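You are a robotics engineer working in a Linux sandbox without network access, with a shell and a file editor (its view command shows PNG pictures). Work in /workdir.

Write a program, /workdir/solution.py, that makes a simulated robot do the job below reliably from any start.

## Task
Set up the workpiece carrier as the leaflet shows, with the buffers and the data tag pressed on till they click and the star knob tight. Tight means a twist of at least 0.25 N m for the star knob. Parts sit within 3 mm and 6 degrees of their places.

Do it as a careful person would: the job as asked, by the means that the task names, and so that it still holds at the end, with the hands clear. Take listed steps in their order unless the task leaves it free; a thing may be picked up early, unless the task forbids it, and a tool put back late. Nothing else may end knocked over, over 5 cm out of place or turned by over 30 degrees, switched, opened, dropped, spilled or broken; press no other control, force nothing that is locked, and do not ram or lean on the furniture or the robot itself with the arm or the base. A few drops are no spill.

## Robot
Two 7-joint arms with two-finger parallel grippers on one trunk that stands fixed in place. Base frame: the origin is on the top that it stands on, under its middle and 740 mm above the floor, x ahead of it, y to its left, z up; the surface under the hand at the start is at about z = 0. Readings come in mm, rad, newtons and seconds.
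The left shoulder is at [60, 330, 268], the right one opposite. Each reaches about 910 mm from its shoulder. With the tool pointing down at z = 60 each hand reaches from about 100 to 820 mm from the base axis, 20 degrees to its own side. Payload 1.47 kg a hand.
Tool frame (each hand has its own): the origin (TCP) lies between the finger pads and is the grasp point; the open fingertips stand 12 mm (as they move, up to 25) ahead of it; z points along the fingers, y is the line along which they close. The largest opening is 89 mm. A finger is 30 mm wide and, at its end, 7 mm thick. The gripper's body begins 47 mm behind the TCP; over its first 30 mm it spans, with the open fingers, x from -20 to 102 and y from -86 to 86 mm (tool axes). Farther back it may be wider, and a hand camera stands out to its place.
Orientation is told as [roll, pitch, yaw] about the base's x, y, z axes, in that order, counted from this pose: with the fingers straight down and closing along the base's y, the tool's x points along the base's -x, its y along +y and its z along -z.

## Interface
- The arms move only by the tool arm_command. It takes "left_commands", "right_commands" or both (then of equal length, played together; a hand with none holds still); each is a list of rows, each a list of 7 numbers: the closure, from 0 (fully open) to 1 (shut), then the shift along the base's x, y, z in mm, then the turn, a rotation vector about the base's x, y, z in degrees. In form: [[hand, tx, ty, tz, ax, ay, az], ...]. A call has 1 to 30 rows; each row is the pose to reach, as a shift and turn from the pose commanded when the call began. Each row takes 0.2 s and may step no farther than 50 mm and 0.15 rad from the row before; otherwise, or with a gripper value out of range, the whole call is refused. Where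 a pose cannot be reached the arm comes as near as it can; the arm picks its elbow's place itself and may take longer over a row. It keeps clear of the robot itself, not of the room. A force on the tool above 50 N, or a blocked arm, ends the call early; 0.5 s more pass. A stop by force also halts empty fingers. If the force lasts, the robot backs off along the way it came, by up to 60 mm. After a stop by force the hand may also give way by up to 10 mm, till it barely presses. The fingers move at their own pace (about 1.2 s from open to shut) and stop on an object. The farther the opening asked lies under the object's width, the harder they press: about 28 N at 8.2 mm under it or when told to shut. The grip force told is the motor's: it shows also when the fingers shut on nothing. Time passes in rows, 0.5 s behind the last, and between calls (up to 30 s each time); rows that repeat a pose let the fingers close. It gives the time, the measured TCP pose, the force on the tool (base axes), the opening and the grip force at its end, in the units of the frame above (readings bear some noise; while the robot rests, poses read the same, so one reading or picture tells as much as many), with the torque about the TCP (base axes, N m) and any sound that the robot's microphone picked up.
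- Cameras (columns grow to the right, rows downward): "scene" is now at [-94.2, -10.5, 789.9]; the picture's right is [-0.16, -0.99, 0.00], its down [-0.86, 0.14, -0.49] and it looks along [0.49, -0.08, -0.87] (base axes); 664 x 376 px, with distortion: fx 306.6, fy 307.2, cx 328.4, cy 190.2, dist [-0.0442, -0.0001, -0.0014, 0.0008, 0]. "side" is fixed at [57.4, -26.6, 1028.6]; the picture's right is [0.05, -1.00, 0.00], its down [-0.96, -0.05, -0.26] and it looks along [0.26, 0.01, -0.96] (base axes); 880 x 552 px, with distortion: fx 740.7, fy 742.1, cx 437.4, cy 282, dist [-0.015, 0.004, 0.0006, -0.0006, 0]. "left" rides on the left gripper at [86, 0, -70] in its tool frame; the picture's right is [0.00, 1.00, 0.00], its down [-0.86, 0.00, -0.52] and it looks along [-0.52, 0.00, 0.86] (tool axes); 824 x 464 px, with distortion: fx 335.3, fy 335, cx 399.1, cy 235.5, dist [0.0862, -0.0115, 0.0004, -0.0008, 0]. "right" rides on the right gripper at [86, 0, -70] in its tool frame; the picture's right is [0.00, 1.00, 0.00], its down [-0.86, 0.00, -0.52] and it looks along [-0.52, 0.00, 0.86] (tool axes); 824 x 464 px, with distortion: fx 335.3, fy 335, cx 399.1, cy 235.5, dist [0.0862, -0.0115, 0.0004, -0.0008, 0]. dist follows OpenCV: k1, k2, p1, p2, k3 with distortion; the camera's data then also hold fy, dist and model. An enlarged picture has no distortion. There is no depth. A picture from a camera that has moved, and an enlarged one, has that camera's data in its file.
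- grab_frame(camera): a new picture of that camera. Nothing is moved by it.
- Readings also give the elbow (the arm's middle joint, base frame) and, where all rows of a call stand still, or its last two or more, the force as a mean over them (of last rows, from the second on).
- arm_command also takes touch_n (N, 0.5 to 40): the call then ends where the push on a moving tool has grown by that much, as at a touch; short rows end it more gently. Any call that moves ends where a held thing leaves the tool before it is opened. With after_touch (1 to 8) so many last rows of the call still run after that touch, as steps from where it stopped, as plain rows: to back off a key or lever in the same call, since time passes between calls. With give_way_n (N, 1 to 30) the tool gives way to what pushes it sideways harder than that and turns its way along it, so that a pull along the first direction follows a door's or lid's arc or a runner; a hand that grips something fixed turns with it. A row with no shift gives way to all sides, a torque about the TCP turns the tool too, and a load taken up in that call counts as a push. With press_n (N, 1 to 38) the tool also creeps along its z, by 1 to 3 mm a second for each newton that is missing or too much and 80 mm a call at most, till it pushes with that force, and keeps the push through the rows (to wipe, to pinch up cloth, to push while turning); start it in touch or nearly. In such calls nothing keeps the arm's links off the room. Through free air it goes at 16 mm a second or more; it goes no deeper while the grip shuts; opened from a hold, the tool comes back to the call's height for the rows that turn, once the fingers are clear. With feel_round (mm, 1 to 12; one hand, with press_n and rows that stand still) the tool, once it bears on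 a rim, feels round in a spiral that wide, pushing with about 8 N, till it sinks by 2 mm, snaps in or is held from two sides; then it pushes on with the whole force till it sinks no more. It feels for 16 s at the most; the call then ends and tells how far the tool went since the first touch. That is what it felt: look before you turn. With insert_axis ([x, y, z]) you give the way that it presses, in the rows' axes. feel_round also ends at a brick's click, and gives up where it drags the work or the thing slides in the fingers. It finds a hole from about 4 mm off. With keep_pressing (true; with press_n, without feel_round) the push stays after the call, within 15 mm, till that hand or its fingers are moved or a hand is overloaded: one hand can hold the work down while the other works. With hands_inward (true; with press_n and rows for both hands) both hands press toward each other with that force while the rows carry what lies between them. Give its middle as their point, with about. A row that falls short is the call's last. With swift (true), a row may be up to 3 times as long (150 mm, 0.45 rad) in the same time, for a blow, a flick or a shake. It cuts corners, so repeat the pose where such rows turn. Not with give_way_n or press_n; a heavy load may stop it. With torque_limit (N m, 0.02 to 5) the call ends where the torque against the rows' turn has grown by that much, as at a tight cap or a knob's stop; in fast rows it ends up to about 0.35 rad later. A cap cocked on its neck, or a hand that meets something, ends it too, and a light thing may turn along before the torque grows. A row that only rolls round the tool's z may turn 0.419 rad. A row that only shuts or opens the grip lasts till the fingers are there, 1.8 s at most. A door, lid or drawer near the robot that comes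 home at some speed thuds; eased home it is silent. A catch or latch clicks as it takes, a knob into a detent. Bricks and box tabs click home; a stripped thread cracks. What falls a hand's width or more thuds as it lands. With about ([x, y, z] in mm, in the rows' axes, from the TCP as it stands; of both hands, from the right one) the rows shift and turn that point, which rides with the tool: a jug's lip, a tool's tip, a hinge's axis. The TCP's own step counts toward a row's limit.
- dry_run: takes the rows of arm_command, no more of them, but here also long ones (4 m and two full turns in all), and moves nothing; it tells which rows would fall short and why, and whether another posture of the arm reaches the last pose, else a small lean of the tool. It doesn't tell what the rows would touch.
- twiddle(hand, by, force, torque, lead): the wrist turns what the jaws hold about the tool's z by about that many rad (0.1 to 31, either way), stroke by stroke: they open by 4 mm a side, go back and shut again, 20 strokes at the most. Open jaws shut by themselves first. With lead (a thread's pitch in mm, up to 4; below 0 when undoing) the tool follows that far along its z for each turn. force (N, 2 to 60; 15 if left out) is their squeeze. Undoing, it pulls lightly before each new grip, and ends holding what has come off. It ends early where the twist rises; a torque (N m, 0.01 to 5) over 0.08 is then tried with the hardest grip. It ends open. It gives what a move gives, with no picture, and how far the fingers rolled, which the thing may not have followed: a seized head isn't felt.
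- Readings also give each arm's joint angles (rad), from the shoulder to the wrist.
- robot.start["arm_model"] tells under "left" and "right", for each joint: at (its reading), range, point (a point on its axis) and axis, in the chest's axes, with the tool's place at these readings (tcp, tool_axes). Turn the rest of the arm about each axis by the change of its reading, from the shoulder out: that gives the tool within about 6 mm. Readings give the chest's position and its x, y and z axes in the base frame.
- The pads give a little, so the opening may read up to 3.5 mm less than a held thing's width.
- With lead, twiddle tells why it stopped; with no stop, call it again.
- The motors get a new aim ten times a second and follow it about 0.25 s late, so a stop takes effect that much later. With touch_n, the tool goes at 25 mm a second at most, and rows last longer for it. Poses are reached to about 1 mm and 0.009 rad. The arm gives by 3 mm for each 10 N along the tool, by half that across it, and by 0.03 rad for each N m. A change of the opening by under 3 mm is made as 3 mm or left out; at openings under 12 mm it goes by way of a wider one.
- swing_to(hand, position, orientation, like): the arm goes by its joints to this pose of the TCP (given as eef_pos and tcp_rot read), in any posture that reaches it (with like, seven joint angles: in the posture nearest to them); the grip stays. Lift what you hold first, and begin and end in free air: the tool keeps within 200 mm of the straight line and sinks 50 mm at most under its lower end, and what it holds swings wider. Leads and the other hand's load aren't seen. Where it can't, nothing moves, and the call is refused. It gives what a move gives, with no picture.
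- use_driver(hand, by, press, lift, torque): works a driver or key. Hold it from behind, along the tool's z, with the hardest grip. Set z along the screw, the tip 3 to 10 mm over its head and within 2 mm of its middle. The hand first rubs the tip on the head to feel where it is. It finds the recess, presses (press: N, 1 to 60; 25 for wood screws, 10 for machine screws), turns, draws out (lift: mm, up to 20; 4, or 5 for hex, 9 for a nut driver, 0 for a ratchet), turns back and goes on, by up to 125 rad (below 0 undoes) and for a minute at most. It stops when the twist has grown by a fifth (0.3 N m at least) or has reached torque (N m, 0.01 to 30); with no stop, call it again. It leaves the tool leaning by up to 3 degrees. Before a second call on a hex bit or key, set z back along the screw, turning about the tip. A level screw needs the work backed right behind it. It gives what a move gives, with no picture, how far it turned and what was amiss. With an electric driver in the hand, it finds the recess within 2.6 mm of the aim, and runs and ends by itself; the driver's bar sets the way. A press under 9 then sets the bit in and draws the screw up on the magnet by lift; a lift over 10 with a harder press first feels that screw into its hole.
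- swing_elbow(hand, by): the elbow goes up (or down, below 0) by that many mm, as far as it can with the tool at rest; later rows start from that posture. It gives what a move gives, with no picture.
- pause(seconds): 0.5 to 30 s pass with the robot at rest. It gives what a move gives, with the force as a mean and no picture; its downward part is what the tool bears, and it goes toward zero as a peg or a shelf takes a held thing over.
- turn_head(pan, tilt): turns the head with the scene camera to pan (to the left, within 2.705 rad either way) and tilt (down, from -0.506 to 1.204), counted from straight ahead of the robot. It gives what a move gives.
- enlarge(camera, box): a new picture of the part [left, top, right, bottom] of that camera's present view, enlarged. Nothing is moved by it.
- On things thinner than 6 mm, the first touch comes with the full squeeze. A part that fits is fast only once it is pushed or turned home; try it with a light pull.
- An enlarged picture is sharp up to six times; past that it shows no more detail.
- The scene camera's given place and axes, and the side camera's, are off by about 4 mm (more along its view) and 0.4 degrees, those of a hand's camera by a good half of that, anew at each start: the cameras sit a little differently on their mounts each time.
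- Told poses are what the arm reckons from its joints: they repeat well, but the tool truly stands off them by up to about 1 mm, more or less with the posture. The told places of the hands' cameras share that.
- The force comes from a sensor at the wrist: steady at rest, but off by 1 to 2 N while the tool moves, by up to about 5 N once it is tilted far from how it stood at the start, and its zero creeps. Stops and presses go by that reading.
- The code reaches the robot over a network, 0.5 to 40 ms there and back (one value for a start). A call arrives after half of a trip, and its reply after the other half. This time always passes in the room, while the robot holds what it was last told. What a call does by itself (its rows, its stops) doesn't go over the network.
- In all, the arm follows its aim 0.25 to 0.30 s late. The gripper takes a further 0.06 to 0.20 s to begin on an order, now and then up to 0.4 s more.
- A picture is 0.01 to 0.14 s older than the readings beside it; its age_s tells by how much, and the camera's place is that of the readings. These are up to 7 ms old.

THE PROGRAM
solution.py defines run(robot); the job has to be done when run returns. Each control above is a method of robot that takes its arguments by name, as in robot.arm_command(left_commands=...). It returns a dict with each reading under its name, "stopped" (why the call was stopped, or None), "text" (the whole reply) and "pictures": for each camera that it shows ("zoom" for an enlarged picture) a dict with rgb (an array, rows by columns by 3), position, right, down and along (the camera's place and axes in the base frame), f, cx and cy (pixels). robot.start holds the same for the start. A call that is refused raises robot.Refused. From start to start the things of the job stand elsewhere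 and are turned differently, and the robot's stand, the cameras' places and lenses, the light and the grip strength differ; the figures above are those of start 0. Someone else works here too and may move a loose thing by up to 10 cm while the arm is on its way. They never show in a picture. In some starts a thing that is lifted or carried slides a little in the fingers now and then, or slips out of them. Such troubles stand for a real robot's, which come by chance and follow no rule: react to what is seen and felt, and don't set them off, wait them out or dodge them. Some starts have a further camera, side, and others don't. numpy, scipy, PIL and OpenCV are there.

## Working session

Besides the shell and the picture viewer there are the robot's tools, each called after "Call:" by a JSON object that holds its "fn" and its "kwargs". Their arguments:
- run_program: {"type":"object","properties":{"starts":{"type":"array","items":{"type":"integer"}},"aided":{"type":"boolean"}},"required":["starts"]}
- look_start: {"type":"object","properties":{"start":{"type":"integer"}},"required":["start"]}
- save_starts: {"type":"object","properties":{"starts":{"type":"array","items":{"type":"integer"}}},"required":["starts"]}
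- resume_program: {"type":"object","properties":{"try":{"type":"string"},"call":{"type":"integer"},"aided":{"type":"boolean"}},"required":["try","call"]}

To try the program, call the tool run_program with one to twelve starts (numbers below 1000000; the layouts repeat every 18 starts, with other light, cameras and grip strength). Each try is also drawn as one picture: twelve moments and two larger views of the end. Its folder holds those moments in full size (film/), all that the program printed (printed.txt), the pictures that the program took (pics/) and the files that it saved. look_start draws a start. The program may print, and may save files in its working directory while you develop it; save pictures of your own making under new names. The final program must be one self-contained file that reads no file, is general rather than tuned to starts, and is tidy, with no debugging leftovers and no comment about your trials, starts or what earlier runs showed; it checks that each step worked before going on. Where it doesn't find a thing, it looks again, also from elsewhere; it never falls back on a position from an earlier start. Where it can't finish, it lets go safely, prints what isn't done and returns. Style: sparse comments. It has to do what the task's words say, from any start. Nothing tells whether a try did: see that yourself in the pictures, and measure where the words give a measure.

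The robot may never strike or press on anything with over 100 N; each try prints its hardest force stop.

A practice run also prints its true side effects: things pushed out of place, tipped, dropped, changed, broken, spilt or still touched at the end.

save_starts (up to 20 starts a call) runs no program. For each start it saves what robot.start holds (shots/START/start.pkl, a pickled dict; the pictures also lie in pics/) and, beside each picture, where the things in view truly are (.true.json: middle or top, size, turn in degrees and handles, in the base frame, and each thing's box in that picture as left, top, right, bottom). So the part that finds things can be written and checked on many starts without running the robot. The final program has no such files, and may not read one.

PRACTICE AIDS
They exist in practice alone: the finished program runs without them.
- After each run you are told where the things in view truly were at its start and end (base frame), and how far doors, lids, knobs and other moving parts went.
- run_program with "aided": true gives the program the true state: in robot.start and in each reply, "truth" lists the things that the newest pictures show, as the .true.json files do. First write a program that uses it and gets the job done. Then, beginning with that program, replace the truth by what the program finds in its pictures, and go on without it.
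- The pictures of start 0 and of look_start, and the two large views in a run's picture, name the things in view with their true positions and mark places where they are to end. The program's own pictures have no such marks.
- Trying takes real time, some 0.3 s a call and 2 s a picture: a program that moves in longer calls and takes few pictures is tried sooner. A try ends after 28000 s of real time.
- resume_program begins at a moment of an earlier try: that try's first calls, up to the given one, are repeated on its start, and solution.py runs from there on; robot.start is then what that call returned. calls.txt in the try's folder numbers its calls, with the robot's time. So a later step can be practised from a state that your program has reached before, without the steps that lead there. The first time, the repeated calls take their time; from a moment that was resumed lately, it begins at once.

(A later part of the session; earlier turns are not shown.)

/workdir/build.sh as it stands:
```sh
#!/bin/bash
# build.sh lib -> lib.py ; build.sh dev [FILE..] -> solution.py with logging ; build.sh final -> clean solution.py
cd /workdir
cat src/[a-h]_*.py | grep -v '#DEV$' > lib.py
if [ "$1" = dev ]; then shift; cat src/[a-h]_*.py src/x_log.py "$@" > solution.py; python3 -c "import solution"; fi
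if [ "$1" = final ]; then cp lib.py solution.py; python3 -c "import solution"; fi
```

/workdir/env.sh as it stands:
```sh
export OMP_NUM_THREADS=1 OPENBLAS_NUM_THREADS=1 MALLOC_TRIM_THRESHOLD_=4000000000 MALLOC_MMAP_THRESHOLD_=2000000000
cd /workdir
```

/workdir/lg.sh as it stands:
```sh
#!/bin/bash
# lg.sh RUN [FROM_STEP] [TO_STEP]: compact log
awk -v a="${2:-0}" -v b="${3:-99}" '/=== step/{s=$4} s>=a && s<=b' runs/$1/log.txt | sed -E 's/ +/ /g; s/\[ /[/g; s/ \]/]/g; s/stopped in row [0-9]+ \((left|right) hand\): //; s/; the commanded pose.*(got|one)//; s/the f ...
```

```bash
cd /workdir && . ./env.sh && W=200 ./lg.sh 020_start52; python3 resume.py 017_start41 10 11
```

```text
 600.3 === step 10 washer
 605.4 elbow right [-98. -502. 453.] [-63. -258. 529.] [-109. -391. 505.]
 609.6 unflip right [-0.51 -0.69 -0.01 2.31 -0.01 1.51 0.]
 615.8 inspect washer [210.93 270.22 15.86] [1, 2] [('washer', 1, 71), ('washer', 1, 71), ('washer', 1, 71), ('washer', 1, 70)] [210.23 270.14 16.13]
 615.8 plan left 6.78 b -30 w 31.4 10 final [-0.47 0.18 -0.87] [222. 16. 87.] [0.42 0.27 -0.87]
 619.1 elbow left [-79. 494. 474.] [55. 327. 566.] [15. 373. 559.]
 623.6 pregrasp 3 0.7 187 [-0.51 -0.42 0.25]
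 626.4 down [0.37 0.4 0.48] False [210.3 270.08 16.34] 0
 628.3 shut 31.6 31.4 [0.4 0.1 0.9]
 636.7 in hand 0.82 [0.82 0.75 0.75 0.75 0.21 0.28 0.19] [-0.66 -0.32 -0.5] 0.2
 636.7 carrier 4 0.79 124 [0.12 0.13 1.21] -0.17
 642.1 lower [0.44 0.11 -0.01] True
 644.3 carrier 5 0.79 236 [0.43 0.04 1.05] 0.16
 644.3 seat washer 0.56 [0.04 -0.06 0.37] 0.0
 644.3 === step 11 knob
 652.2 inspect knob [200.74 184.07 25.95] [6, 7] [('knob', 3, 72), ('knob', 3, 72), ('knob', 3, 72), ('knob', 54, 16)] [200.76 183.88 26.51]
 652.2 plan left 3.95 b 0 w 38.5 10 final [-0. -0. -1.] [223. 17. 104.] [0. 0. -1.]
 655.7 elbow left [-126. 287. 497.] [-47. 415. 533.] [-77. 375. 529.]
 657.1 pregrasp 8 0.91 156 [-0.16 -0.2 0.24]
 660.3 down [0.45 0.16 0.64] False [200.55 183.76 26.32] 0
 661.5 shut 41.0 38.5 [0.3 0.2 0.2]
 665.8 in hand 0.74 [0.74 0.74 0.73 0.73 0.73 0.73 0.29] [-0.59 0.29 0.1] 0.0
 665.8 carrier 9 0.65 70 [-0.3 -0.37 -0.03] 0.12
 670.0 lower [-0.62 -0.15 7.75] True
 728.9 twiddle [222.3 17.2 107.9] None
 798.3 twiddle [222.9 16.8 102.2] None
 838.4 twiddle [222.3 17.4 101.1] the twist at the wrist rose to the torque asked for
 840.5 carrier 10 0.74 176 [0.34 0.29 0.6] -0.11
 840.5 seat knob 0.91 [0.02 -0.2 -0.27] 0.1
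515.5 [['325', '515.5', 's', 'arm_command'], ['326', '515.5', 's', 'enlarge']]
```

```bash
cd /workdir && . ./env.sh && ./build.sh dev
```

```text
(no output)
```

Call:
{"fn": "run_program", "kwargs": {"starts": [57,76,59,63,82,65,86,70,72,85,60,80]}}

```text
start 57: the program ran to its end; ended at 1380 s after 784 calls; force stops 0; side effects: none; picture: runs/021_start57/film.png
truly, at the start (base frame, mm): carrier plate middle [259.0, 15.0, 39.0], turned -97.0 degrees; brass bush middle [107.0, -197.0, 12.0], turned -19.0 degrees; thin locating pin middle [265.0, -123.0, 27.0], turned 160.0 degrees; brass bush middle [269.0, -318.0, 22.0], turned -95.0 degrees; thick locating pin middle [153.0, -286.0, 11.0], turned -16.0 degrees; nest plate middle [343.0, -264.0, 38.0], turned -95.0 degrees; thick washer middle [233.0, 297.0, 16.0], turned -7.0 degrees; corner buffer middle [373.0, 349.0, 22.0], turned 16.0 degrees; corner buffer middle [393.0, 227.0, 22.0], turned 157.0 degrees; corner buffer middle [306.0, 308.0, 22.0], turned 84.0 degrees; corner buffer middle [296.0, 218.0, 22.0], turned 84.0 degrees; star knob middle [250.0, 361.0, 26.0], turned -16.0 degrees; data tag middle [307.0, 168.0, 19.0], turned -170.0 degrees; leaflet middle [535.0, 20.0, 133.0], turned -90.0 degrees; blue t-shirt middle [471.0, 576.0, 46.0], its own corners (two of the hem, then the upper outer ends) [[373.0, 619.0, 2.0], [405.0, 601.0, 1.0], [374.0, 536.0, 31.0], [375.0, 551.0, 4.0]], the middle of its top edge [530.0, 555.0, 79.0], 13% lying open; pin board middle [278.0, -259.0, 15.0], turned -95.0 degrees
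truly, at the end (base frame, mm): carrier plate middle [258.0, 18.0, 39.0], turned -97.0 degrees; brass bush middle [254.0, -18.0, 18.0], turned -9.0 degrees; thin locating pin middle [262.0, 54.0, 37.0], turned 167.0 degrees; brass bush middle [262.0, 54.0, 18.0], turned -4.0 degrees; thick locating pin middle [145.0, -324.0, 11.0], turned -22.0 degrees; nest plate middle [364.0, -268.0, 38.0], turned -95.0 degrees; thick washer middle [233.0, 297.0, 16.0], turned -7.0 degrees; corner buffer middle [184.0, -58.0, 30.0], turned -61.0 degrees; corner buffer middle [332.0, 93.0, 30.0], turned 94.0 degrees; corner buffer middle [205.0, 109.0, 30.0], turned 38.0 degrees; corner buffer middle [311.0, -73.0, 30.0], turned 56.0 degrees; star knob middle [250.0, 360.0, 26.0], turned -16.0 degrees; data tag middle [202.0, 25.0, 27.0], turned 156.0 degrees; orange wiper middle [252.0, 557.0, 19.0], its own corners [[153.0, 536.0, 26.0], [165.0, 613.0, 1.0], [351.0, 656.0, 1.0], [223.0, 513.0, 10.0]], 28% lying open; blue t-shirt middle [471.0, 576.0, 46.0], its own corners (two of the hem, then the upper outer ends) [[373.0, 619.0, 2.0], [405.0, 601.0, 1.0], [374.0, 536.0, 31.0], [375.0, 551.0, 4.0]], the middle of its top edge [530.0, 555.0, 79.0], 13% lying open; pin board middle [299.0, -263.0, 15.0], turned -95.0 degrees
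there is no way to carry the thick pin; looking again
arm_command was refused: row 1 steps farther than a row can; nothing moved; looking again
there is no way to carry the thick pin; looking again
the thick pin cannot be grasped; looking again
the thick pin cannot be grasped; looking again
the thick pin cannot be grasped; looking again
the thick pin cannot be grasped; looking again
the thick pin cannot be grasped; looking again
the thick pin cannot be grasped; looking again
the thick pin cannot be grasped; looking again
not done: thick pin, nest, washer, knob

start 76: the program ran to its end; ended at 1032 s after 547 calls; force stops 0; side effects: none; picture: runs/021_start76/film.png
truly, at the start (base frame, mm): carrier plate middle [276.0, 15.0, 39.0], turned -94.0 degrees; brass bush middle [253.0, -99.0, 18.0], turned 170.0 degrees; thin locating pin middle [483.0, -280.0, 11.0], turned -64.0 degrees; brass bush middle [238.0, -388.0, 12.0], turned 50.0 degrees; thick locating pin middle [143.0, -228.0, 11.0], turned 87.0 degrees; nest plate middle [385.0, -235.0, 38.0], turned -90.0 degrees; thick washer middle [355.0, 171.0, 14.0], turned 116.0 degrees; corner buffer middle [373.0, 363.0, 22.0], turned 95.0 degrees; corner buffer middle [445.0, 209.0, 16.0], turned 107.0 degrees; corner buffer middle [310.0, 281.0, 22.0], turned -99.0 degrees; corner buffer middle [409.0, 302.0, 22.0], turned -76.0 degrees; star knob middle [239.0, 206.0, 26.0], turned 104.0 degrees; data tag middle [260.0, 330.0, 19.0], turned 90.0 degrees; leaflet middle [571.0, -58.0, 133.0], turned -91.0 degrees; pin board middle [320.0, -235.0, 15.0], turned -90.0 degrees; buffer board middle [320.0, 270.0, 9.0], turned -90.0 degrees
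truly, at the end (base frame, mm): carrier plate middle [276.0, 14.0, 39.0], turned -94.0 degrees; brass bush middle [279.0, 51.0, 18.0], turned 161.0 degrees; thin locating pin middle [279.0, 50.0, 37.0], turned -166.0 degrees; brass bush middle [273.0, -21.0, 17.0], turned -166.0 degrees; thick locating pin middle [274.0, -21.0, 37.0], turned -150.0 degrees; nest plate middle [277.0, 14.0, 49.0], turned -94.0 degrees; thick washer middle [276.0, 15.0, 61.0], turned -46.0 degrees; corner buffer middle [335.0, -74.0, 30.0], turned 44.0 degrees; corner buffer middle [207.0, -65.0, 30.0], turned -2.0 degrees; corner buffer middle [218.0, 102.0, 30.0], turned -139.0 degrees; corner buffer middle [346.0, 94.0, 30.0], turned -63.0 degrees; star knob middle [276.0, 14.0, 79.0], turned 50.0 degrees; data tag middle [219.0, 18.0, 27.0], turned 132.0 degrees; orange wiper middle [302.0, 557.0, 19.0], its own corners [[203.0, 536.0, 26.0], [215.0, 613.0, 1.0], [401.0, 656.0, 1.0], [273.0, 513.0, 10.0]], 28% lying open; blue t-shirt middle [521.0, 576.0, 46.0], its own corners (two of the hem, then the upper outer ends) [[423.0, 619.0, 2.0], [455.0, 601.0, 1.0], [424.0, 536.0, 31.0], [425.0, 551.0, 4.0]], the middle of its top edge [580.0, 555.0, 79.0], 13% lying open; buffer board middle [320.0, 270.0, 9.0], turned -90.0 degrees
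the fingers met something beside the thick pin; looking again

start 59: the program ran to its end; ended at 763 s after 394 calls; force stops 0; side effects: none; picture: runs/021_start59/film.png
truly, at the start (base frame, mm): carrier plate middle [247.0, 69.0, 39.0], turned -89.0 degrees; brass bush middle [161.0, -103.0, 12.0], turned 85.0 degrees; thin locating pin middle [197.0, -185.0, 32.0], turned -86.0 degrees; brass bush middle [259.0, -271.0, 22.0], turned -86.0 degrees; thick locating pin middle [221.0, -64.0, 27.0], turned 125.0 degrees; nest plate middle [325.0, -206.0, 38.0], turned -86.0 degrees; thick washer middle [203.0, 332.0, 16.0], turned -95.0 degrees; corner buffer middle [356.0, 388.0, 22.0], turned -45.0 degrees; corner buffer middle [287.0, 253.0, 22.0], turned 53.0 degrees; corner buffer middle [267.0, 371.0, 22.0], turned 85.0 degrees; corner buffer middle [379.0, 239.0, 17.0], turned 3.0 degrees; star knob middle [218.0, 221.0, 14.0], turned -20.0 degrees; data tag middle [220.0, 417.0, 19.0], turned 58.0 degrees; leaflet middle [524.0, 143.0, 133.0], turned -91.0 degrees; blue t-shirt middle [471.0, 626.0, 46.0], its own corners (two of the hem, then the upper outer ends) [[372.0, 669.0, 2.0], [405.0, 651.0, 1.0], [374.0, 586.0, 31.0], [375.0, 601.0, 4.0]], the middle of its top edge [530.0, 605.0, 79.0], 13% lying open; orange wiper middle [252.0, 607.0, 19.0], its own corners [[153.0, 586.0, 26.0], [165.0, 663.0, 1.0], [351.0, 706.0, 1.0], [223.0, 563.0, 10.0]], 28% lying open
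truly, at the end (base frame, mm): carrier plate middle [246.0, 73.0, 39.0], turned -90.0 degrees; brass bush middle [246.0, 37.0, 17.0], turned -167.0 degrees; thin locating pin middle [246.0, 110.0, 37.0], turned -14.0 degrees; brass bush middle [246.0, 109.0, 18.0], turned -12.0 degrees; thick locating pin middle [246.0, 38.0, 37.0], turned 135.0 degrees; nest plate middle [246.0, 74.0, 49.0], turned -91.0 degrees; thick washer middle [246.0, 73.0, 61.0], turned -54.0 degrees; corner buffer middle [311.0, 156.0, 30.0], turned -90.0 degrees; corner buffer middle [183.0, 157.0, 30.0], turned 5.0 degrees; corner buffer middle [310.0, -11.0, 30.0], turned -82.0 degrees; corner buffer middle [182.0, -11.0, 30.0], turned -165.0 degrees; star knob middle [246.0, 73.0, 79.0], turned -40.0 degrees; data tag middle [189.0, 73.0, 27.0], turned 37.0 degrees; orange wiper middle [252.0, 607.0, 19.0], its own corners [[153.0, 586.0, 26.0], [165.0, 663.0, 1.0], [351.0, 706.0, 1.0], [223.0, 563.0, 10.0]], 28% lying open; buffer board middle [263.0, 327.0, 9.0], turned -95.0 degrees; blue t-shirt middle [471.0, 626.0, 46.0], its own corners (two of the hem, then the upper outer ends) [[372.0, 669.0, 2.0], [405.0, 651.0, 1.0], [374.0, 586.0, 31.0], [375.0, 601.0, 4.0]], the middle of its top edge [530.0, 605.0, 79.0], 13% lying open

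start 63: the program ran to its end; ended at 774 s after 424 calls; force stops 0; side effects: none; picture: runs/021_start63/film.png
truly, at the start (base frame, mm): carrier plate middle [262.0, -34.0, 39.0], turned 64.0 degrees; brass bush middle [326.0, -234.0, 22.0], turned -81.0 degrees; thin locating pin middle [165.0, -299.0, 11.0], turned 99.0 degrees; brass bush middle [345.0, -353.0, 22.0], turned -81.0 degrees; thick locating pin middle [366.0, -449.0, 11.0], turned 10.0 degrees; nest plate middle [405.0, -282.0, 38.0], turned -81.0 degrees; thick washer middle [262.0, 254.0, 16.0], turned -91.0 degrees; corner buffer middle [388.0, 296.0, 22.0], turned 89.0 degrees; corner buffer middle [417.0, 225.0, 22.0], turned -67.0 degrees; corner buffer middle [332.0, 160.0, 22.0], turned -81.0 degrees; corner buffer middle [350.0, 233.0, 22.0], turned 29.0 degrees; star knob middle [266.0, 170.0, 26.0], turned 70.0 degrees; data tag middle [263.0, 314.0, 19.0], turned 89.0 degrees; leaflet middle [585.0, -30.0, 133.0], turned -90.0 degrees; buffer board middle [322.0, 253.0, 9.0], turned -91.0 degrees; blue t-shirt middle [522.0, 526.0, 46.0], its own corners (two of the hem, then the upper outer ends) [[423.0, 569.0, 2.0], [455.0, 550.0, 1.0], [425.0, 486.0, 31.0], [425.0, 501.0, 4.0]], the middle of its top edge [580.0, 504.0, 79.0], 13% lying open
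truly, at the end (base frame, mm): carrier plate middle [261.0, -38.0, 39.0], turned 65.0 degrees; brass bush middle [276.0, -5.0, 17.0], turned -48.0 degrees; thin locating pin middle [246.0, -71.0, 37.0], turned -134.0 degrees; brass bush middle [246.0, -71.0, 18.0], turned -22.0 degrees; thick locating pin middle [276.0, -6.0, 37.0], turned 91.0 degrees; nest plate middle [261.0, -38.0, 49.0], turned 65.0 degrees; thick washer middle [262.0, -38.0, 61.0], turned -123.0 degrees; corner buffer middle [355.0, 11.0, 30.0], turned 48.0 degrees; corner buffer middle [284.0, -141.0, 30.0], turned -120.0 degrees; corner buffer middle [239.0, 65.0, 30.0], turned -112.0 degrees; corner buffer middle [168.0, -87.0, 30.0], turned -35.0 degrees; star knob middle [261.0, -38.0, 79.0], turned 1.0 degrees; data tag middle [313.0, -62.0, 27.0], turned 141.0 degrees; orange wiper middle [302.0, 507.0, 19.0], its own corners [[203.0, 486.0, 26.0], [215.0, 563.0, 1.0], [401.0, 606.0, 1.0], [273.0, 462.0, 10.0]], 28% lying open; pin board middle [341.0, -292.0, 15.0], turned -81.0 degrees; blue t-shirt middle [522.0, 526.0, 46.0], its own corners (two of the hem, then the upper outer ends) [[423.0, 569.0, 2.0], [455.0, 550.0, 1.0], [425.0, 486.0, 31.0], [425.0, 501.0, 4.0]], the middle of its top edge [580.0, 504.0, 79.0], 13% lying open

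start 82: the program ran to its end; ended at 884 s after 463 calls; force stops 0; side effects: none; picture: runs/021_start82/film.png
truly, at the start (base frame, mm): carrier plate middle [296.0, 7.0, 39.0], turned 98.0 degrees; brass bush middle [395.0, -111.0, 12.0], turned 110.0 degrees; thin locating pin middle [208.0, -205.0, 32.0], turned -90.0 degrees; brass bush middle [265.0, -295.0, 22.0], turned -90.0 degrees; thick locating pin middle [160.0, -349.0, 27.0], turned 120.0 degrees; nest plate middle [335.0, -235.0, 38.0], turned -90.0 degrees; thick washer middle [395.0, 311.0, 10.0], turned 87.0 degrees; corner buffer middle [391.0, 177.0, 18.0], turned -91.0 degrees; corner buffer middle [392.0, 236.0, 17.0], turned 83.0 degrees; corner buffer middle [352.0, 376.0, 17.0], turned -41.0 degrees; corner buffer middle [295.0, 249.0, 22.0], turned 154.0 degrees; star knob middle [241.0, 154.0, 15.0], turned 118.0 degrees; data tag middle [249.0, 317.0, 19.0], turned -33.0 degrees; leaflet middle [536.0, 34.0, 133.0], turned -90.0 degrees; blue t-shirt middle [472.0, 576.0, 46.0], its own corners (two of the hem, then the upper outer ends) [[373.0, 619.0, 2.0], [405.0, 600.0, 1.0], [375.0, 536.0, 31.0], [375.0, 551.0, 4.0]], the middle of its top edge [530.0, 554.0, 79.0], 13% lying open; orange wiper middle [252.0, 557.0, 19.0], its own corners [[153.0, 536.0, 26.0], [165.0, 613.0, 1.0], [351.0, 656.0, 1.0], [223.0, 512.0, 10.0]], 28% lying open
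truly, at the end (base frame, mm): carrier plate middle [294.0, 3.0, 39.0], turned 98.0 degrees; brass bush middle [289.0, 39.0, 17.0], turned 144.0 degrees; thin locating pin middle [299.0, -32.0, 37.0], turned 41.0 degrees; brass bush middle [299.0, -33.0, 18.0], turned -43.0 degrees; thick locating pin middle [289.0, 39.0, 37.0], turned -48.0 degrees; nest plate middle [294.0, 4.0, 49.0], turned 98.0 degrees; thick washer middle [294.0, 3.0, 61.0], turned 155.0 degrees; corner buffer middle [345.0, 95.0, 30.0], turned -172.0 degrees; corner buffer middle [369.0, -71.0, 30.0], turned 1.0 degrees; corner buffer middle [242.0, -89.0, 30.0], turned 139.0 degrees; corner buffer middle [219.0, 77.0, 30.0], turned 99.0 degrees; star knob middle [294.0, 3.0, 79.0], turned -44.0 degrees; data tag middle [350.0, 11.0, 27.0], turned 40.0 degrees; orange wiper middle [252.0, 557.0, 19.0], its own corners [[153.0, 536.0, 26.0], [165.0, 613.0, 1.0], [351.0, 656.0, 1.0], [223.0, 512.0, 10.0]], 28% lying open; blue t-shirt middle [472.0, 576.0, 46.0], its own corners (two of the hem, then the upper outer ends) [[373.0, 619.0, 2.0], [405.0, 600.0, 1.0], [375.0, 536.0, 31.0], [375.0, 551.0, 4.0]], the middle of its top edge [530.0, 554.0, 79.0], 13% lying open; buffer board middle [270.0, 270.0, 9.0], turned -90.0 degrees

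start 65: the program ran to its end; ended at 930 s after 518 calls; force stops 1, the hardest at 50 N; side effects: none; picture: runs/021_start65/film.png
truly, at the start (base frame, mm): carrier plate middle [223.0, -38.0, 39.0], turned 156.0 degrees; brass bush middle [329.0, -227.0, 22.0], turned -93.0 degrees; thin locating pin middle [197.0, -313.0, 27.0], turned 150.0 degrees; brass bush middle [254.0, -405.0, 12.0], turned 44.0 degrees; thick locating pin middle [173.0, -193.0, 11.0], turned -92.0 degrees; nest plate middle [396.0, -290.0, 38.0], turned -93.0 degrees; thick washer middle [396.0, 319.0, 14.0], turned 151.0 degrees; corner buffer middle [413.0, 240.0, 22.0], turned -178.0 degrees; corner buffer middle [243.0, 131.0, 22.0], turned -34.0 degrees; corner buffer middle [334.0, 322.0, 20.0], turned 42.0 degrees; corner buffer middle [304.0, 205.0, 22.0], turned -104.0 degrees; star knob middle [311.0, 40.0, 14.0], turned -98.0 degrees; data tag middle [259.0, 331.0, 15.0], turned -180.0 degrees; leaflet middle [568.0, -55.0, 133.0], turned -92.0 degrees; buffer board middle [320.0, 220.0, 9.0], turned -90.0 degrees; pin board middle [331.0, -288.0, 15.0], turned -93.0 degrees
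truly, at the end (base frame, mm): carrier plate middle [221.0, -44.0, 39.0], turned 156.0 degrees; brass bush middle [254.0, -59.0, 18.0], turned -32.0 degrees; thin locating pin middle [255.0, -59.0, 37.0], turned -57.0 degrees; brass bush middle [188.0, -29.0, 17.0], turned -40.0 degrees; thick locating pin middle [189.0, -29.0, 37.0], turned -74.0 degrees; nest plate middle [222.0, -44.0, 49.0], turned 156.0 degrees; thick washer middle [222.0, -44.0, 61.0], turned 34.0 degrees; corner buffer middle [324.0, -20.0, 30.0], turned 147.0 degrees; corner buffer middle [272.0, -137.0, 30.0], turned 6.0 degrees; corner buffer middle [171.0, 49.0, 30.0], turned -169.0 degrees; corner buffer middle [118.0, -68.0, 30.0], turned -147.0 degrees; star knob middle [221.0, -44.0, 79.0], turned 61.0 degrees; data tag middle [245.0, 8.0, 27.0], turned -157.0 degrees; orange wiper middle [302.0, 507.0, 19.0], its own corners [[203.0, 486.0, 26.0], [215.0, 563.0, 1.0], [401.0, 606.0, 1.0], [273.0, 462.0, 10.0]], 28% lying open; blue t-shirt middle [522.0, 526.0, 46.0], its own corners (two of the hem, then the upper outer ends) [[423.0, 569.0, 2.0], [455.0, 550.0, 1.0], [425.0, 486.0, 31.0], [425.0, 501.0, 4.0]], the middle of its top edge [580.0, 504.0, 79.0], 13% lying open; pin board middle [331.0, -287.0, 15.0], turned -93.0 degrees

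start 86: the program ran to its end; ended at 1063 s after 554 calls; force stops 0; side effects: none; picture: runs/021_start86/film.png
truly, at the start (base frame, mm): carrier plate middle [234.0, 65.0, 39.0], turned -88.0 degrees; brass bush middle [98.0, -133.0, 12.0], turned -27.0 degrees; thin locating pin middle [213.0, -70.0, 27.0], turned 124.0 degrees; brass bush middle [441.0, -158.0, 12.0], turned 84.0 degrees; thick locating pin middle [200.0, -366.0, 11.0], turned 172.0 degrees; nest plate middle [330.0, -208.0, 38.0], turned -97.0 degrees; thick washer middle [295.0, 227.0, 10.0], turned -123.0 degrees; corner buffer middle [355.0, 425.0, 22.0], turned -32.0 degrees; corner buffer middle [348.0, 296.0, 22.0], turned 111.0 degrees; corner buffer middle [374.0, 361.0, 17.0], turned 167.0 degrees; corner buffer middle [214.0, 368.0, 22.0], turned 64.0 degrees; star knob middle [186.0, 228.0, 17.0], turned 61.0 degrees; data tag middle [288.0, 344.0, 19.0], turned 174.0 degrees; leaflet middle [517.0, 104.0, 133.0], turned -90.0 degrees; blue t-shirt middle [471.0, 626.0, 46.0], its own corners (two of the hem, then the upper outer ends) [[372.0, 669.0, 2.0], [405.0, 651.0, 1.0], [374.0, 586.0, 31.0], [375.0, 601.0, 4.0]], the middle of its top edge [530.0, 605.0, 79.0], 13% lying open; orange wiper middle [252.0, 607.0, 19.0], its own corners [[153.0, 586.0, 26.0], [165.0, 663.0, 1.0], [351.0, 706.0, 1.0], [223.0, 563.0, 10.0]], 28% lying open
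truly, at the end (base frame, mm): carrier plate middle [228.0, 64.0, 39.0], turned -89.0 degrees; brass bush middle [229.0, 28.0, 17.0], turned 56.0 degrees; thin locating pin middle [227.0, 100.0, 37.0], turned 128.0 degrees; brass bush middle [227.0, 100.0, 18.0], turned -158.0 degrees; thick locating pin middle [230.0, 28.0, 37.0], turned -41.0 degrees; nest plate middle [228.0, 65.0, 49.0], turned -89.0 degrees; thick washer middle [229.0, 65.0, 61.0], turned -107.0 degrees; corner buffer middle [291.0, 149.0, 30.0], turned -92.0 degrees; corner buffer middle [163.0, 147.0, 30.0], turned 35.0 degrees; corner buffer middle [166.0, -21.0, 30.0], turned 39.0 degrees; corner buffer middle [294.0, -19.0, 30.0], turned 44.0 degrees; star knob middle [228.0, 64.0, 79.0], turned 9.0 degrees; data tag middle [171.0, 63.0, 27.0], turned 47.0 degrees; orange wiper middle [252.0, 607.0, 19.0], its own corners [[153.0, 586.0, 26.0], [165.0, 663.0, 1.0], [351.0, 706.0, 1.0], [223.0, 563.0, 10.0]], 28% lying open; buffer board middle [253.0, 336.0, 9.0], turned -90.0 degrees; blue t-shirt middle [471.0, 626.0, 46.0], its own corners (two of the hem, then the upper outer ends) [[372.0, 669.0, 2.0], [405.0, 651.0, 1.0], [374.0, 586.0, 31.0], [375.0, 601.0, 4.0]], the middle of its top edge [530.0, 605.0, 79.0], 13% lying open
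the buffer is not in its seat; looking again

start 70: the program ran to its end; ended at 852 s after 448 calls; force stops 0; side effects: none; picture: runs/021_start70/film.png
truly, at the start (base frame, mm): carrier plate middle [222.0, 14.0, 39.0], turned -101.0 degrees; brass bush middle [434.0, -148.0, 12.0], turned -75.0 degrees; thin locating pin middle [283.0, -399.0, 11.0], turned -6.0 degrees; brass bush middle [394.0, -294.0, 12.0], turned -158.0 degrees; thick locating pin middle [149.0, -205.0, 27.0], turned -159.0 degrees; nest plate middle [335.0, -235.0, 38.0], turned -90.0 degrees; thick washer middle [210.0, 270.0, 16.0], turned -90.0 degrees; corner buffer middle [339.0, 165.0, 18.0], turned -76.0 degrees; corner buffer middle [335.0, 225.0, 22.0], turned 90.0 degrees; corner buffer middle [278.0, 165.0, 18.0], turned 72.0 degrees; corner buffer middle [270.0, 225.0, 22.0], turned 90.0 degrees; star knob middle [200.0, 184.0, 26.0], turned -174.0 degrees; data tag middle [239.0, 335.0, 19.0], turned -97.0 degrees; blue t-shirt middle [471.0, 576.0, 46.0], its own corners (two of the hem, then the upper outer ends) [[373.0, 619.0, 2.0], [405.0, 601.0, 1.0], [374.0, 536.0, 31.0], [375.0, 551.0, 4.0]], the middle of its top edge [530.0, 555.0, 79.0], 13% lying open; leaflet middle [518.0, 126.0, 133.0], turned -89.0 degrees; buffer board middle [270.0, 270.0, 9.0], turned -90.0 degrees
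truly, at the end (base frame, mm): carrier plate middle [223.0, 17.0, 39.0], turned -102.0 degrees; brass bush middle [217.0, -18.0, 17.0], turned -74.0 degrees; thin locating pin middle [231.0, 53.0, 37.0], turned 20.0 degrees; brass bush middle [231.0, 53.0, 18.0], turned -67.0 degrees; thick locating pin middle [216.0, -18.0, 37.0], turned 91.0 degrees; nest plate middle [223.0, 18.0, 49.0], turned -101.0 degrees; thick washer middle [224.0, 17.0, 61.0], turned 150.0 degrees; corner buffer middle [178.0, 112.0, 30.0], turned 158.0 degrees; corner buffer middle [303.0, 87.0, 30.0], turned 65.0 degrees; corner buffer middle [144.0, -52.0, 30.0], turned 130.0 degrees; corner buffer middle [269.0, -78.0, 30.0], turned 55.0 degrees; star knob middle [223.0, 17.0, 79.0], turned 77.0 degrees; data tag middle [168.0, 29.0, 27.0], turned 131.0 degrees; orange wiper middle [252.0, 557.0, 19.0], its own corners [[153.0, 536.0, 26.0], [165.0, 613.0, 1.0], [351.0, 656.0, 1.0], [223.0, 513.0, 10.0]], 28% lying open; blue t-shirt middle [471.0, 576.0, 46.0], its own corners (two of the hem, then the upper outer ends) [[373.0, 619.0, 2.0], [405.0, 601.0, 1.0], [374.0, 536.0, 31.0], [375.0, 551.0, 4.0]], the middle of its top edge [530.0, 555.0, 79.0], 13% lying open; buffer board middle [270.0, 270.0, 9.0], turned -90.0 degrees

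start 72: the program ran to its end; ended at 730 s after 408 calls; force stops 0; side effects: none; picture: runs/021_start72/film.png
truly, at the start (base frame, mm): carrier plate middle [361.0, -41.0, 39.0], turned -159.0 degrees; brass bush middle [365.0, -225.0, 22.0], turned -90.0 degrees; thin locating pin middle [247.0, -249.0, 27.0], turned -136.0 degrees; brass bush middle [365.0, -345.0, 22.0], turned -90.0 degrees; thick locating pin middle [266.0, -128.0, 11.0], turned 1.0 degrees; nest plate middle [435.0, -285.0, 38.0], turned -90.0 degrees; thick washer middle [310.0, 220.0, 16.0], turned -90.0 degrees; corner buffer middle [369.0, 301.0, 22.0], turned -126.0 degrees; corner buffer middle [445.0, 110.0, 17.0], turned 106.0 degrees; corner buffer middle [295.0, 313.0, 22.0], turned 112.0 degrees; corner buffer middle [259.0, 112.0, 17.0], turned -34.0 degrees; star knob middle [461.0, 177.0, 26.0], turned -86.0 degrees; data tag middle [368.0, 130.0, 19.0], turned -127.0 degrees; buffer board middle [370.0, 220.0, 9.0], turned -90.0 degrees; leaflet middle [617.0, -94.0, 133.0], turned -89.0 degrees; pin board middle [370.0, -285.0, 15.0], turned -90.0 degrees
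truly, at the end (base frame, mm): carrier plate middle [362.0, -41.0, 39.0], turned -159.0 degrees; brass bush middle [328.0, -54.0, 17.0], turned -75.0 degrees; thin locating pin middle [395.0, -28.0, 37.0], turned 113.0 degrees; brass bush middle [395.0, -28.0, 18.0], turned -42.0 degrees; thick locating pin middle [327.0, -54.0, 37.0], turned 84.0 degrees; nest plate middle [361.0, -40.0, 49.0], turned -159.0 degrees; thick washer middle [361.0, -41.0, 61.0], turned -60.0 degrees; corner buffer middle [463.0, -71.0, 30.0], turned -140.0 degrees; corner buffer middle [417.0, 48.0, 30.0], turned 105.0 degrees; corner buffer middle [306.0, -131.0, 30.0], turned 33.0 degrees; corner buffer middle [260.0, -11.0, 30.0], turned -32.0 degrees; star knob middle [362.0, -41.0, 79.0], turned 165.0 degrees; data tag middle [341.0, 12.0, 27.0], turned -118.0 degrees; orange wiper middle [352.0, 507.0, 19.0], its own corners [[253.0, 486.0, 26.0], [265.0, 563.0, 1.0], [451.0, 606.0, 1.0], [323.0, 463.0, 10.0]], 28% lying open; pin board middle [370.0, -285.0, 15.0], turned -90.0 degrees; blue t-shirt middle [571.0, 526.0, 46.0], its own corners (two of the hem, then the upper outer ends) [[473.0, 569.0, 2.0], [505.0, 551.0, 1.0], [474.0, 486.0, 31.0], [475.0, 501.0, 4.0]], the middle of its top edge [630.0, 505.0, 79.0], 13% lying open

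start 85: the program ran to its end; ended at 1078 s after 570 calls; force stops 0; side effects: none; picture: runs/021_start85/film.png
truly, at the start (base frame, mm): carrier plate middle [249.0, -33.0, 39.0], turned 83.0 degrees; brass bush middle [340.0, -231.0, 22.0], turned -85.0 degrees; thin locating pin middle [285.0, -169.0, 11.0], turned -158.0 degrees; brass bush middle [350.0, -351.0, 22.0], turned -85.0 degrees; thick locating pin middle [177.0, -342.0, 11.0], turned -94.0 degrees; nest plate middle [415.0, -285.0, 38.0], turned -85.0 degrees; thick washer middle [229.0, 141.0, 16.0], turned 27.0 degrees; corner buffer middle [449.0, 277.0, 19.0], turned 35.0 degrees; corner buffer middle [426.0, 138.0, 22.0], turned -75.0 degrees; corner buffer middle [366.0, 227.0, 22.0], turned 35.0 degrees; corner buffer middle [337.0, 130.0, 22.0], turned -123.0 degrees; star knob middle [271.0, 285.0, 26.0], turned -12.0 degrees; data tag middle [325.0, 298.0, 19.0], turned -82.0 degrees; leaflet middle [585.0, -30.0, 133.0], turned -90.0 degrees; buffer board middle [332.0, 204.0, 9.0], turned -89.0 degrees; pin board middle [350.0, -291.0, 15.0], turned -85.0 degrees
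truly, at the end (base frame, mm): carrier plate middle [249.0, -34.0, 39.0], turned 83.0 degrees; brass bush middle [245.0, -69.0, 18.0], turned -53.0 degrees; thin locating pin middle [240.0, -76.0, 42.0], turned -139.0 degrees; brass bush middle [254.0, 2.0, 18.0], turned -33.0 degrees; thick locating pin middle [177.0, -342.0, 11.0], turned -94.0 degrees; nest plate middle [415.0, -285.0, 38.0], turned -85.0 degrees; thick washer middle [229.0, 141.0, 16.0], turned 28.0 degrees; corner buffer middle [324.0, 41.0, 30.0], turned 67.0 degrees; corner buffer middle [302.0, -126.0, 30.0], turned -83.0 degrees; corner buffer middle [175.0, -109.0, 30.0], turned -23.0 degrees; corner buffer middle [197.0, 57.0, 30.0], turned -145.0 degrees; star knob middle [271.0, 285.0, 26.0], turned -11.0 degrees; data tag middle [306.0, -41.0, 27.0], turned -32.0 degrees; orange wiper middle [302.0, 507.0, 19.0], its own corners [[203.0, 486.0, 26.0], [215.0, 563.0, 1.0], [401.0, 606.0, 1.0], [273.0, 462.0, 10.0]], 28% lying open; blue t-shirt middle [522.0, 526.0, 46.0], its own corners (two of the hem, then the upper outer ends) [[423.0, 569.0, 2.0], [455.0, 550.0, 1.0], [425.0, 486.0, 31.0], [425.0, 501.0, 4.0]], the middle of its top edge [580.0, 504.0, 79.0], 13% lying open; pin board middle [350.0, -291.0, 15.0], turned -85.0 degrees
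the thin pin did not come along; looking again
the thin pin is not in its seat; looking again
the thin pin is not where it was seen; looking again
the thin pin is not where it was seen; looking again
the thin pin is not where it was seen; looking again
no thin pin is in sight; looking again
the thin pin is not where it was seen; looking again
the thin pin is not where it was seen; looking again
the thin pin is not where it was seen; looking again
no thin pin is in sight; looking again
not done: thin pin, thick pin, nest, washer, knob

start 60: the program ran to its end; ended at 1079 s after 601 calls; force stops 1, the hardest at 50 N; side effects: none; picture: runs/021_start60/film.png
truly, at the start (base frame, mm): carrier plate middle [334.0, -46.0, 39.0], turned 15.0 degrees; brass bush middle [482.0, -317.0, 12.0], turned 86.0 degrees; thin locating pin middle [161.0, -179.0, 11.0], turned 80.0 degrees; brass bush middle [311.0, -352.0, 22.0], turned -92.0 degrees; thick locating pin middle [255.0, -320.0, 32.0], turned -92.0 degrees; nest plate middle [383.0, -294.0, 38.0], turned -92.0 degrees; thick washer middle [251.0, 220.0, 16.0], turned -94.0 degrees; corner buffer middle [401.0, 203.0, 22.0], turned 30.0 degrees; corner buffer middle [388.0, 121.0, 22.0], turned 49.0 degrees; corner buffer middle [355.0, 304.0, 22.0], turned 120.0 degrees; corner buffer middle [312.0, 204.0, 22.0], turned 90.0 degrees; star knob middle [247.0, 160.0, 26.0], turned 86.0 degrees; data tag middle [256.0, 279.0, 19.0], turned 86.0 degrees; leaflet middle [570.0, -52.0, 133.0], turned -92.0 degrees; buffer board middle [311.0, 215.0, 9.0], turned -94.0 degrees; pin board middle [318.0, -292.0, 15.0], turned -92.0 degrees
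truly, at the end (base frame, mm): carrier plate middle [334.0, -49.0, 39.0], turned 15.0 degrees; brass bush middle [369.0, -40.0, 17.0], turned 10.0 degrees; thin locating pin middle [300.0, -58.0, 37.0], turned 84.0 degrees; brass bush middle [299.0, -57.0, 18.0], turned -88.0 degrees; thick locating pin middle [369.0, -40.0, 37.0], turned -165.0 degrees; nest plate middle [335.0, -49.0, 49.0], turned 15.0 degrees; thick washer middle [335.0, -49.0, 61.0], turned -144.0 degrees; corner buffer middle [269.0, -132.0, 30.0], turned -20.0 degrees; corner buffer middle [399.0, 34.0, 30.0], turned 27.0 degrees; corner buffer middle [432.0, -89.0, 30.0], turned 32.0 degrees; corner buffer middle [237.0, -8.0, 30.0], turned 58.0 degrees; star knob middle [334.0, -49.0, 79.0], turned 7.0 degrees; data tag middle [349.0, -104.0, 27.0], turned 139.0 degrees; orange wiper middle [302.0, 507.0, 19.0], its own corners [[203.0, 486.0, 26.0], [215.0, 563.0, 1.0], [401.0, 606.0, 1.0], [273.0, 462.0, 10.0]], 28% lying open; pin board middle [318.0, -292.0, 15.0], turned -92.0 degrees; blue t-shirt middle [522.0, 526.0, 46.0], its own corners (two of the hem, then the upper outer ends) [[423.0, 569.0, 2.0], [455.0, 550.0, 1.0], [425.0, 486.0, 31.0], [425.0, 501.0, 4.0]], the middle of its top edge [580.0, 504.0, 79.0], 13% lying open
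the bush slipped out; looking again
the thin pin is not where it was seen; looking again
right hand stopped in row 4 (right hand): the held thing left the tool; the commanded pose is now the measured one; looking again

start 80: the program ran to its end; ended at 1176 s after 611 calls; force stops 0; side effects: none; picture: runs/021_start80/film.png
truly, at the start (base frame, mm): carrier plate middle [353.0, 17.0, 39.0], turned 127.0 degrees; brass bush middle [260.0, -293.0, 12.0], turned -173.0 degrees; thin locating pin middle [325.0, -205.0, 32.0], turned -91.0 degrees; brass bush middle [284.0, -399.0, 12.0], turned 111.0 degrees; thick locating pin middle [207.0, -191.0, 11.0], turned -91.0 degrees; nest plate middle [451.0, -238.0, 38.0], turned -91.0 degrees; thick washer middle [448.0, 369.0, 14.0], turned -112.0 degrees; corner buffer middle [398.0, 286.0, 22.0], turned 170.0 degrees; corner buffer middle [447.0, 183.0, 22.0], turned 12.0 degrees; corner buffer middle [494.0, 259.0, 17.0], turned 100.0 degrees; corner buffer middle [372.0, 198.0, 22.0], turned -94.0 degrees; star knob middle [189.0, 178.0, 14.0], turned 79.0 degrees; data tag middle [341.0, 355.0, 19.0], turned 2.0 degrees; buffer board middle [370.0, 270.0, 9.0], turned -90.0 degrees; leaflet middle [624.0, -20.0, 133.0], turned -89.0 degrees; pin board middle [386.0, -236.0, 15.0], turned -91.0 degrees
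truly, at the end (base frame, mm): carrier plate middle [353.0, 16.0, 39.0], turned 128.0 degrees; brass bush middle [374.0, -13.0, 18.0], turned -28.0 degrees; thin locating pin middle [375.0, -13.0, 37.0], turned -68.0 degrees; brass bush middle [331.0, 44.0, 18.0], turned -157.0 degrees; thick locating pin middle [331.0, 44.0, 37.0], turned 107.0 degrees; nest plate middle [353.0, 16.0, 49.0], turned 127.0 degrees; thick washer middle [353.0, 16.0, 61.0], turned -179.0 degrees; corner buffer middle [455.0, -12.0, 30.0], turned 143.0 degrees; corner buffer middle [251.0, 43.0, 30.0], turned -21.0 degrees; corner buffer middle [352.0, 121.0, 30.0], turned 140.0 degrees; corner buffer middle [353.0, -90.0, 30.0], turned -83.0 degrees; star knob middle [353.0, 16.0, 79.0], turned -129.0 degrees; data tag middle [398.0, 50.0, 27.0], turned -43.0 degrees; orange wiper middle [352.0, 557.0, 19.0], its own corners [[253.0, 536.0, 26.0], [265.0, 613.0, 1.0], [451.0, 656.0, 1.0], [323.0, 512.0, 10.0]], 28% lying open; buffer board middle [370.0, 270.0, 9.0], turned -90.0 degrees; pin board middle [386.0, -236.0, 15.0], turned -91.0 degrees
the washer is not between the fingers; looking again
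left hand stopped in row 12 (left hand): the held thing left the tool; the commanded pose is now the measured one; looking again
```

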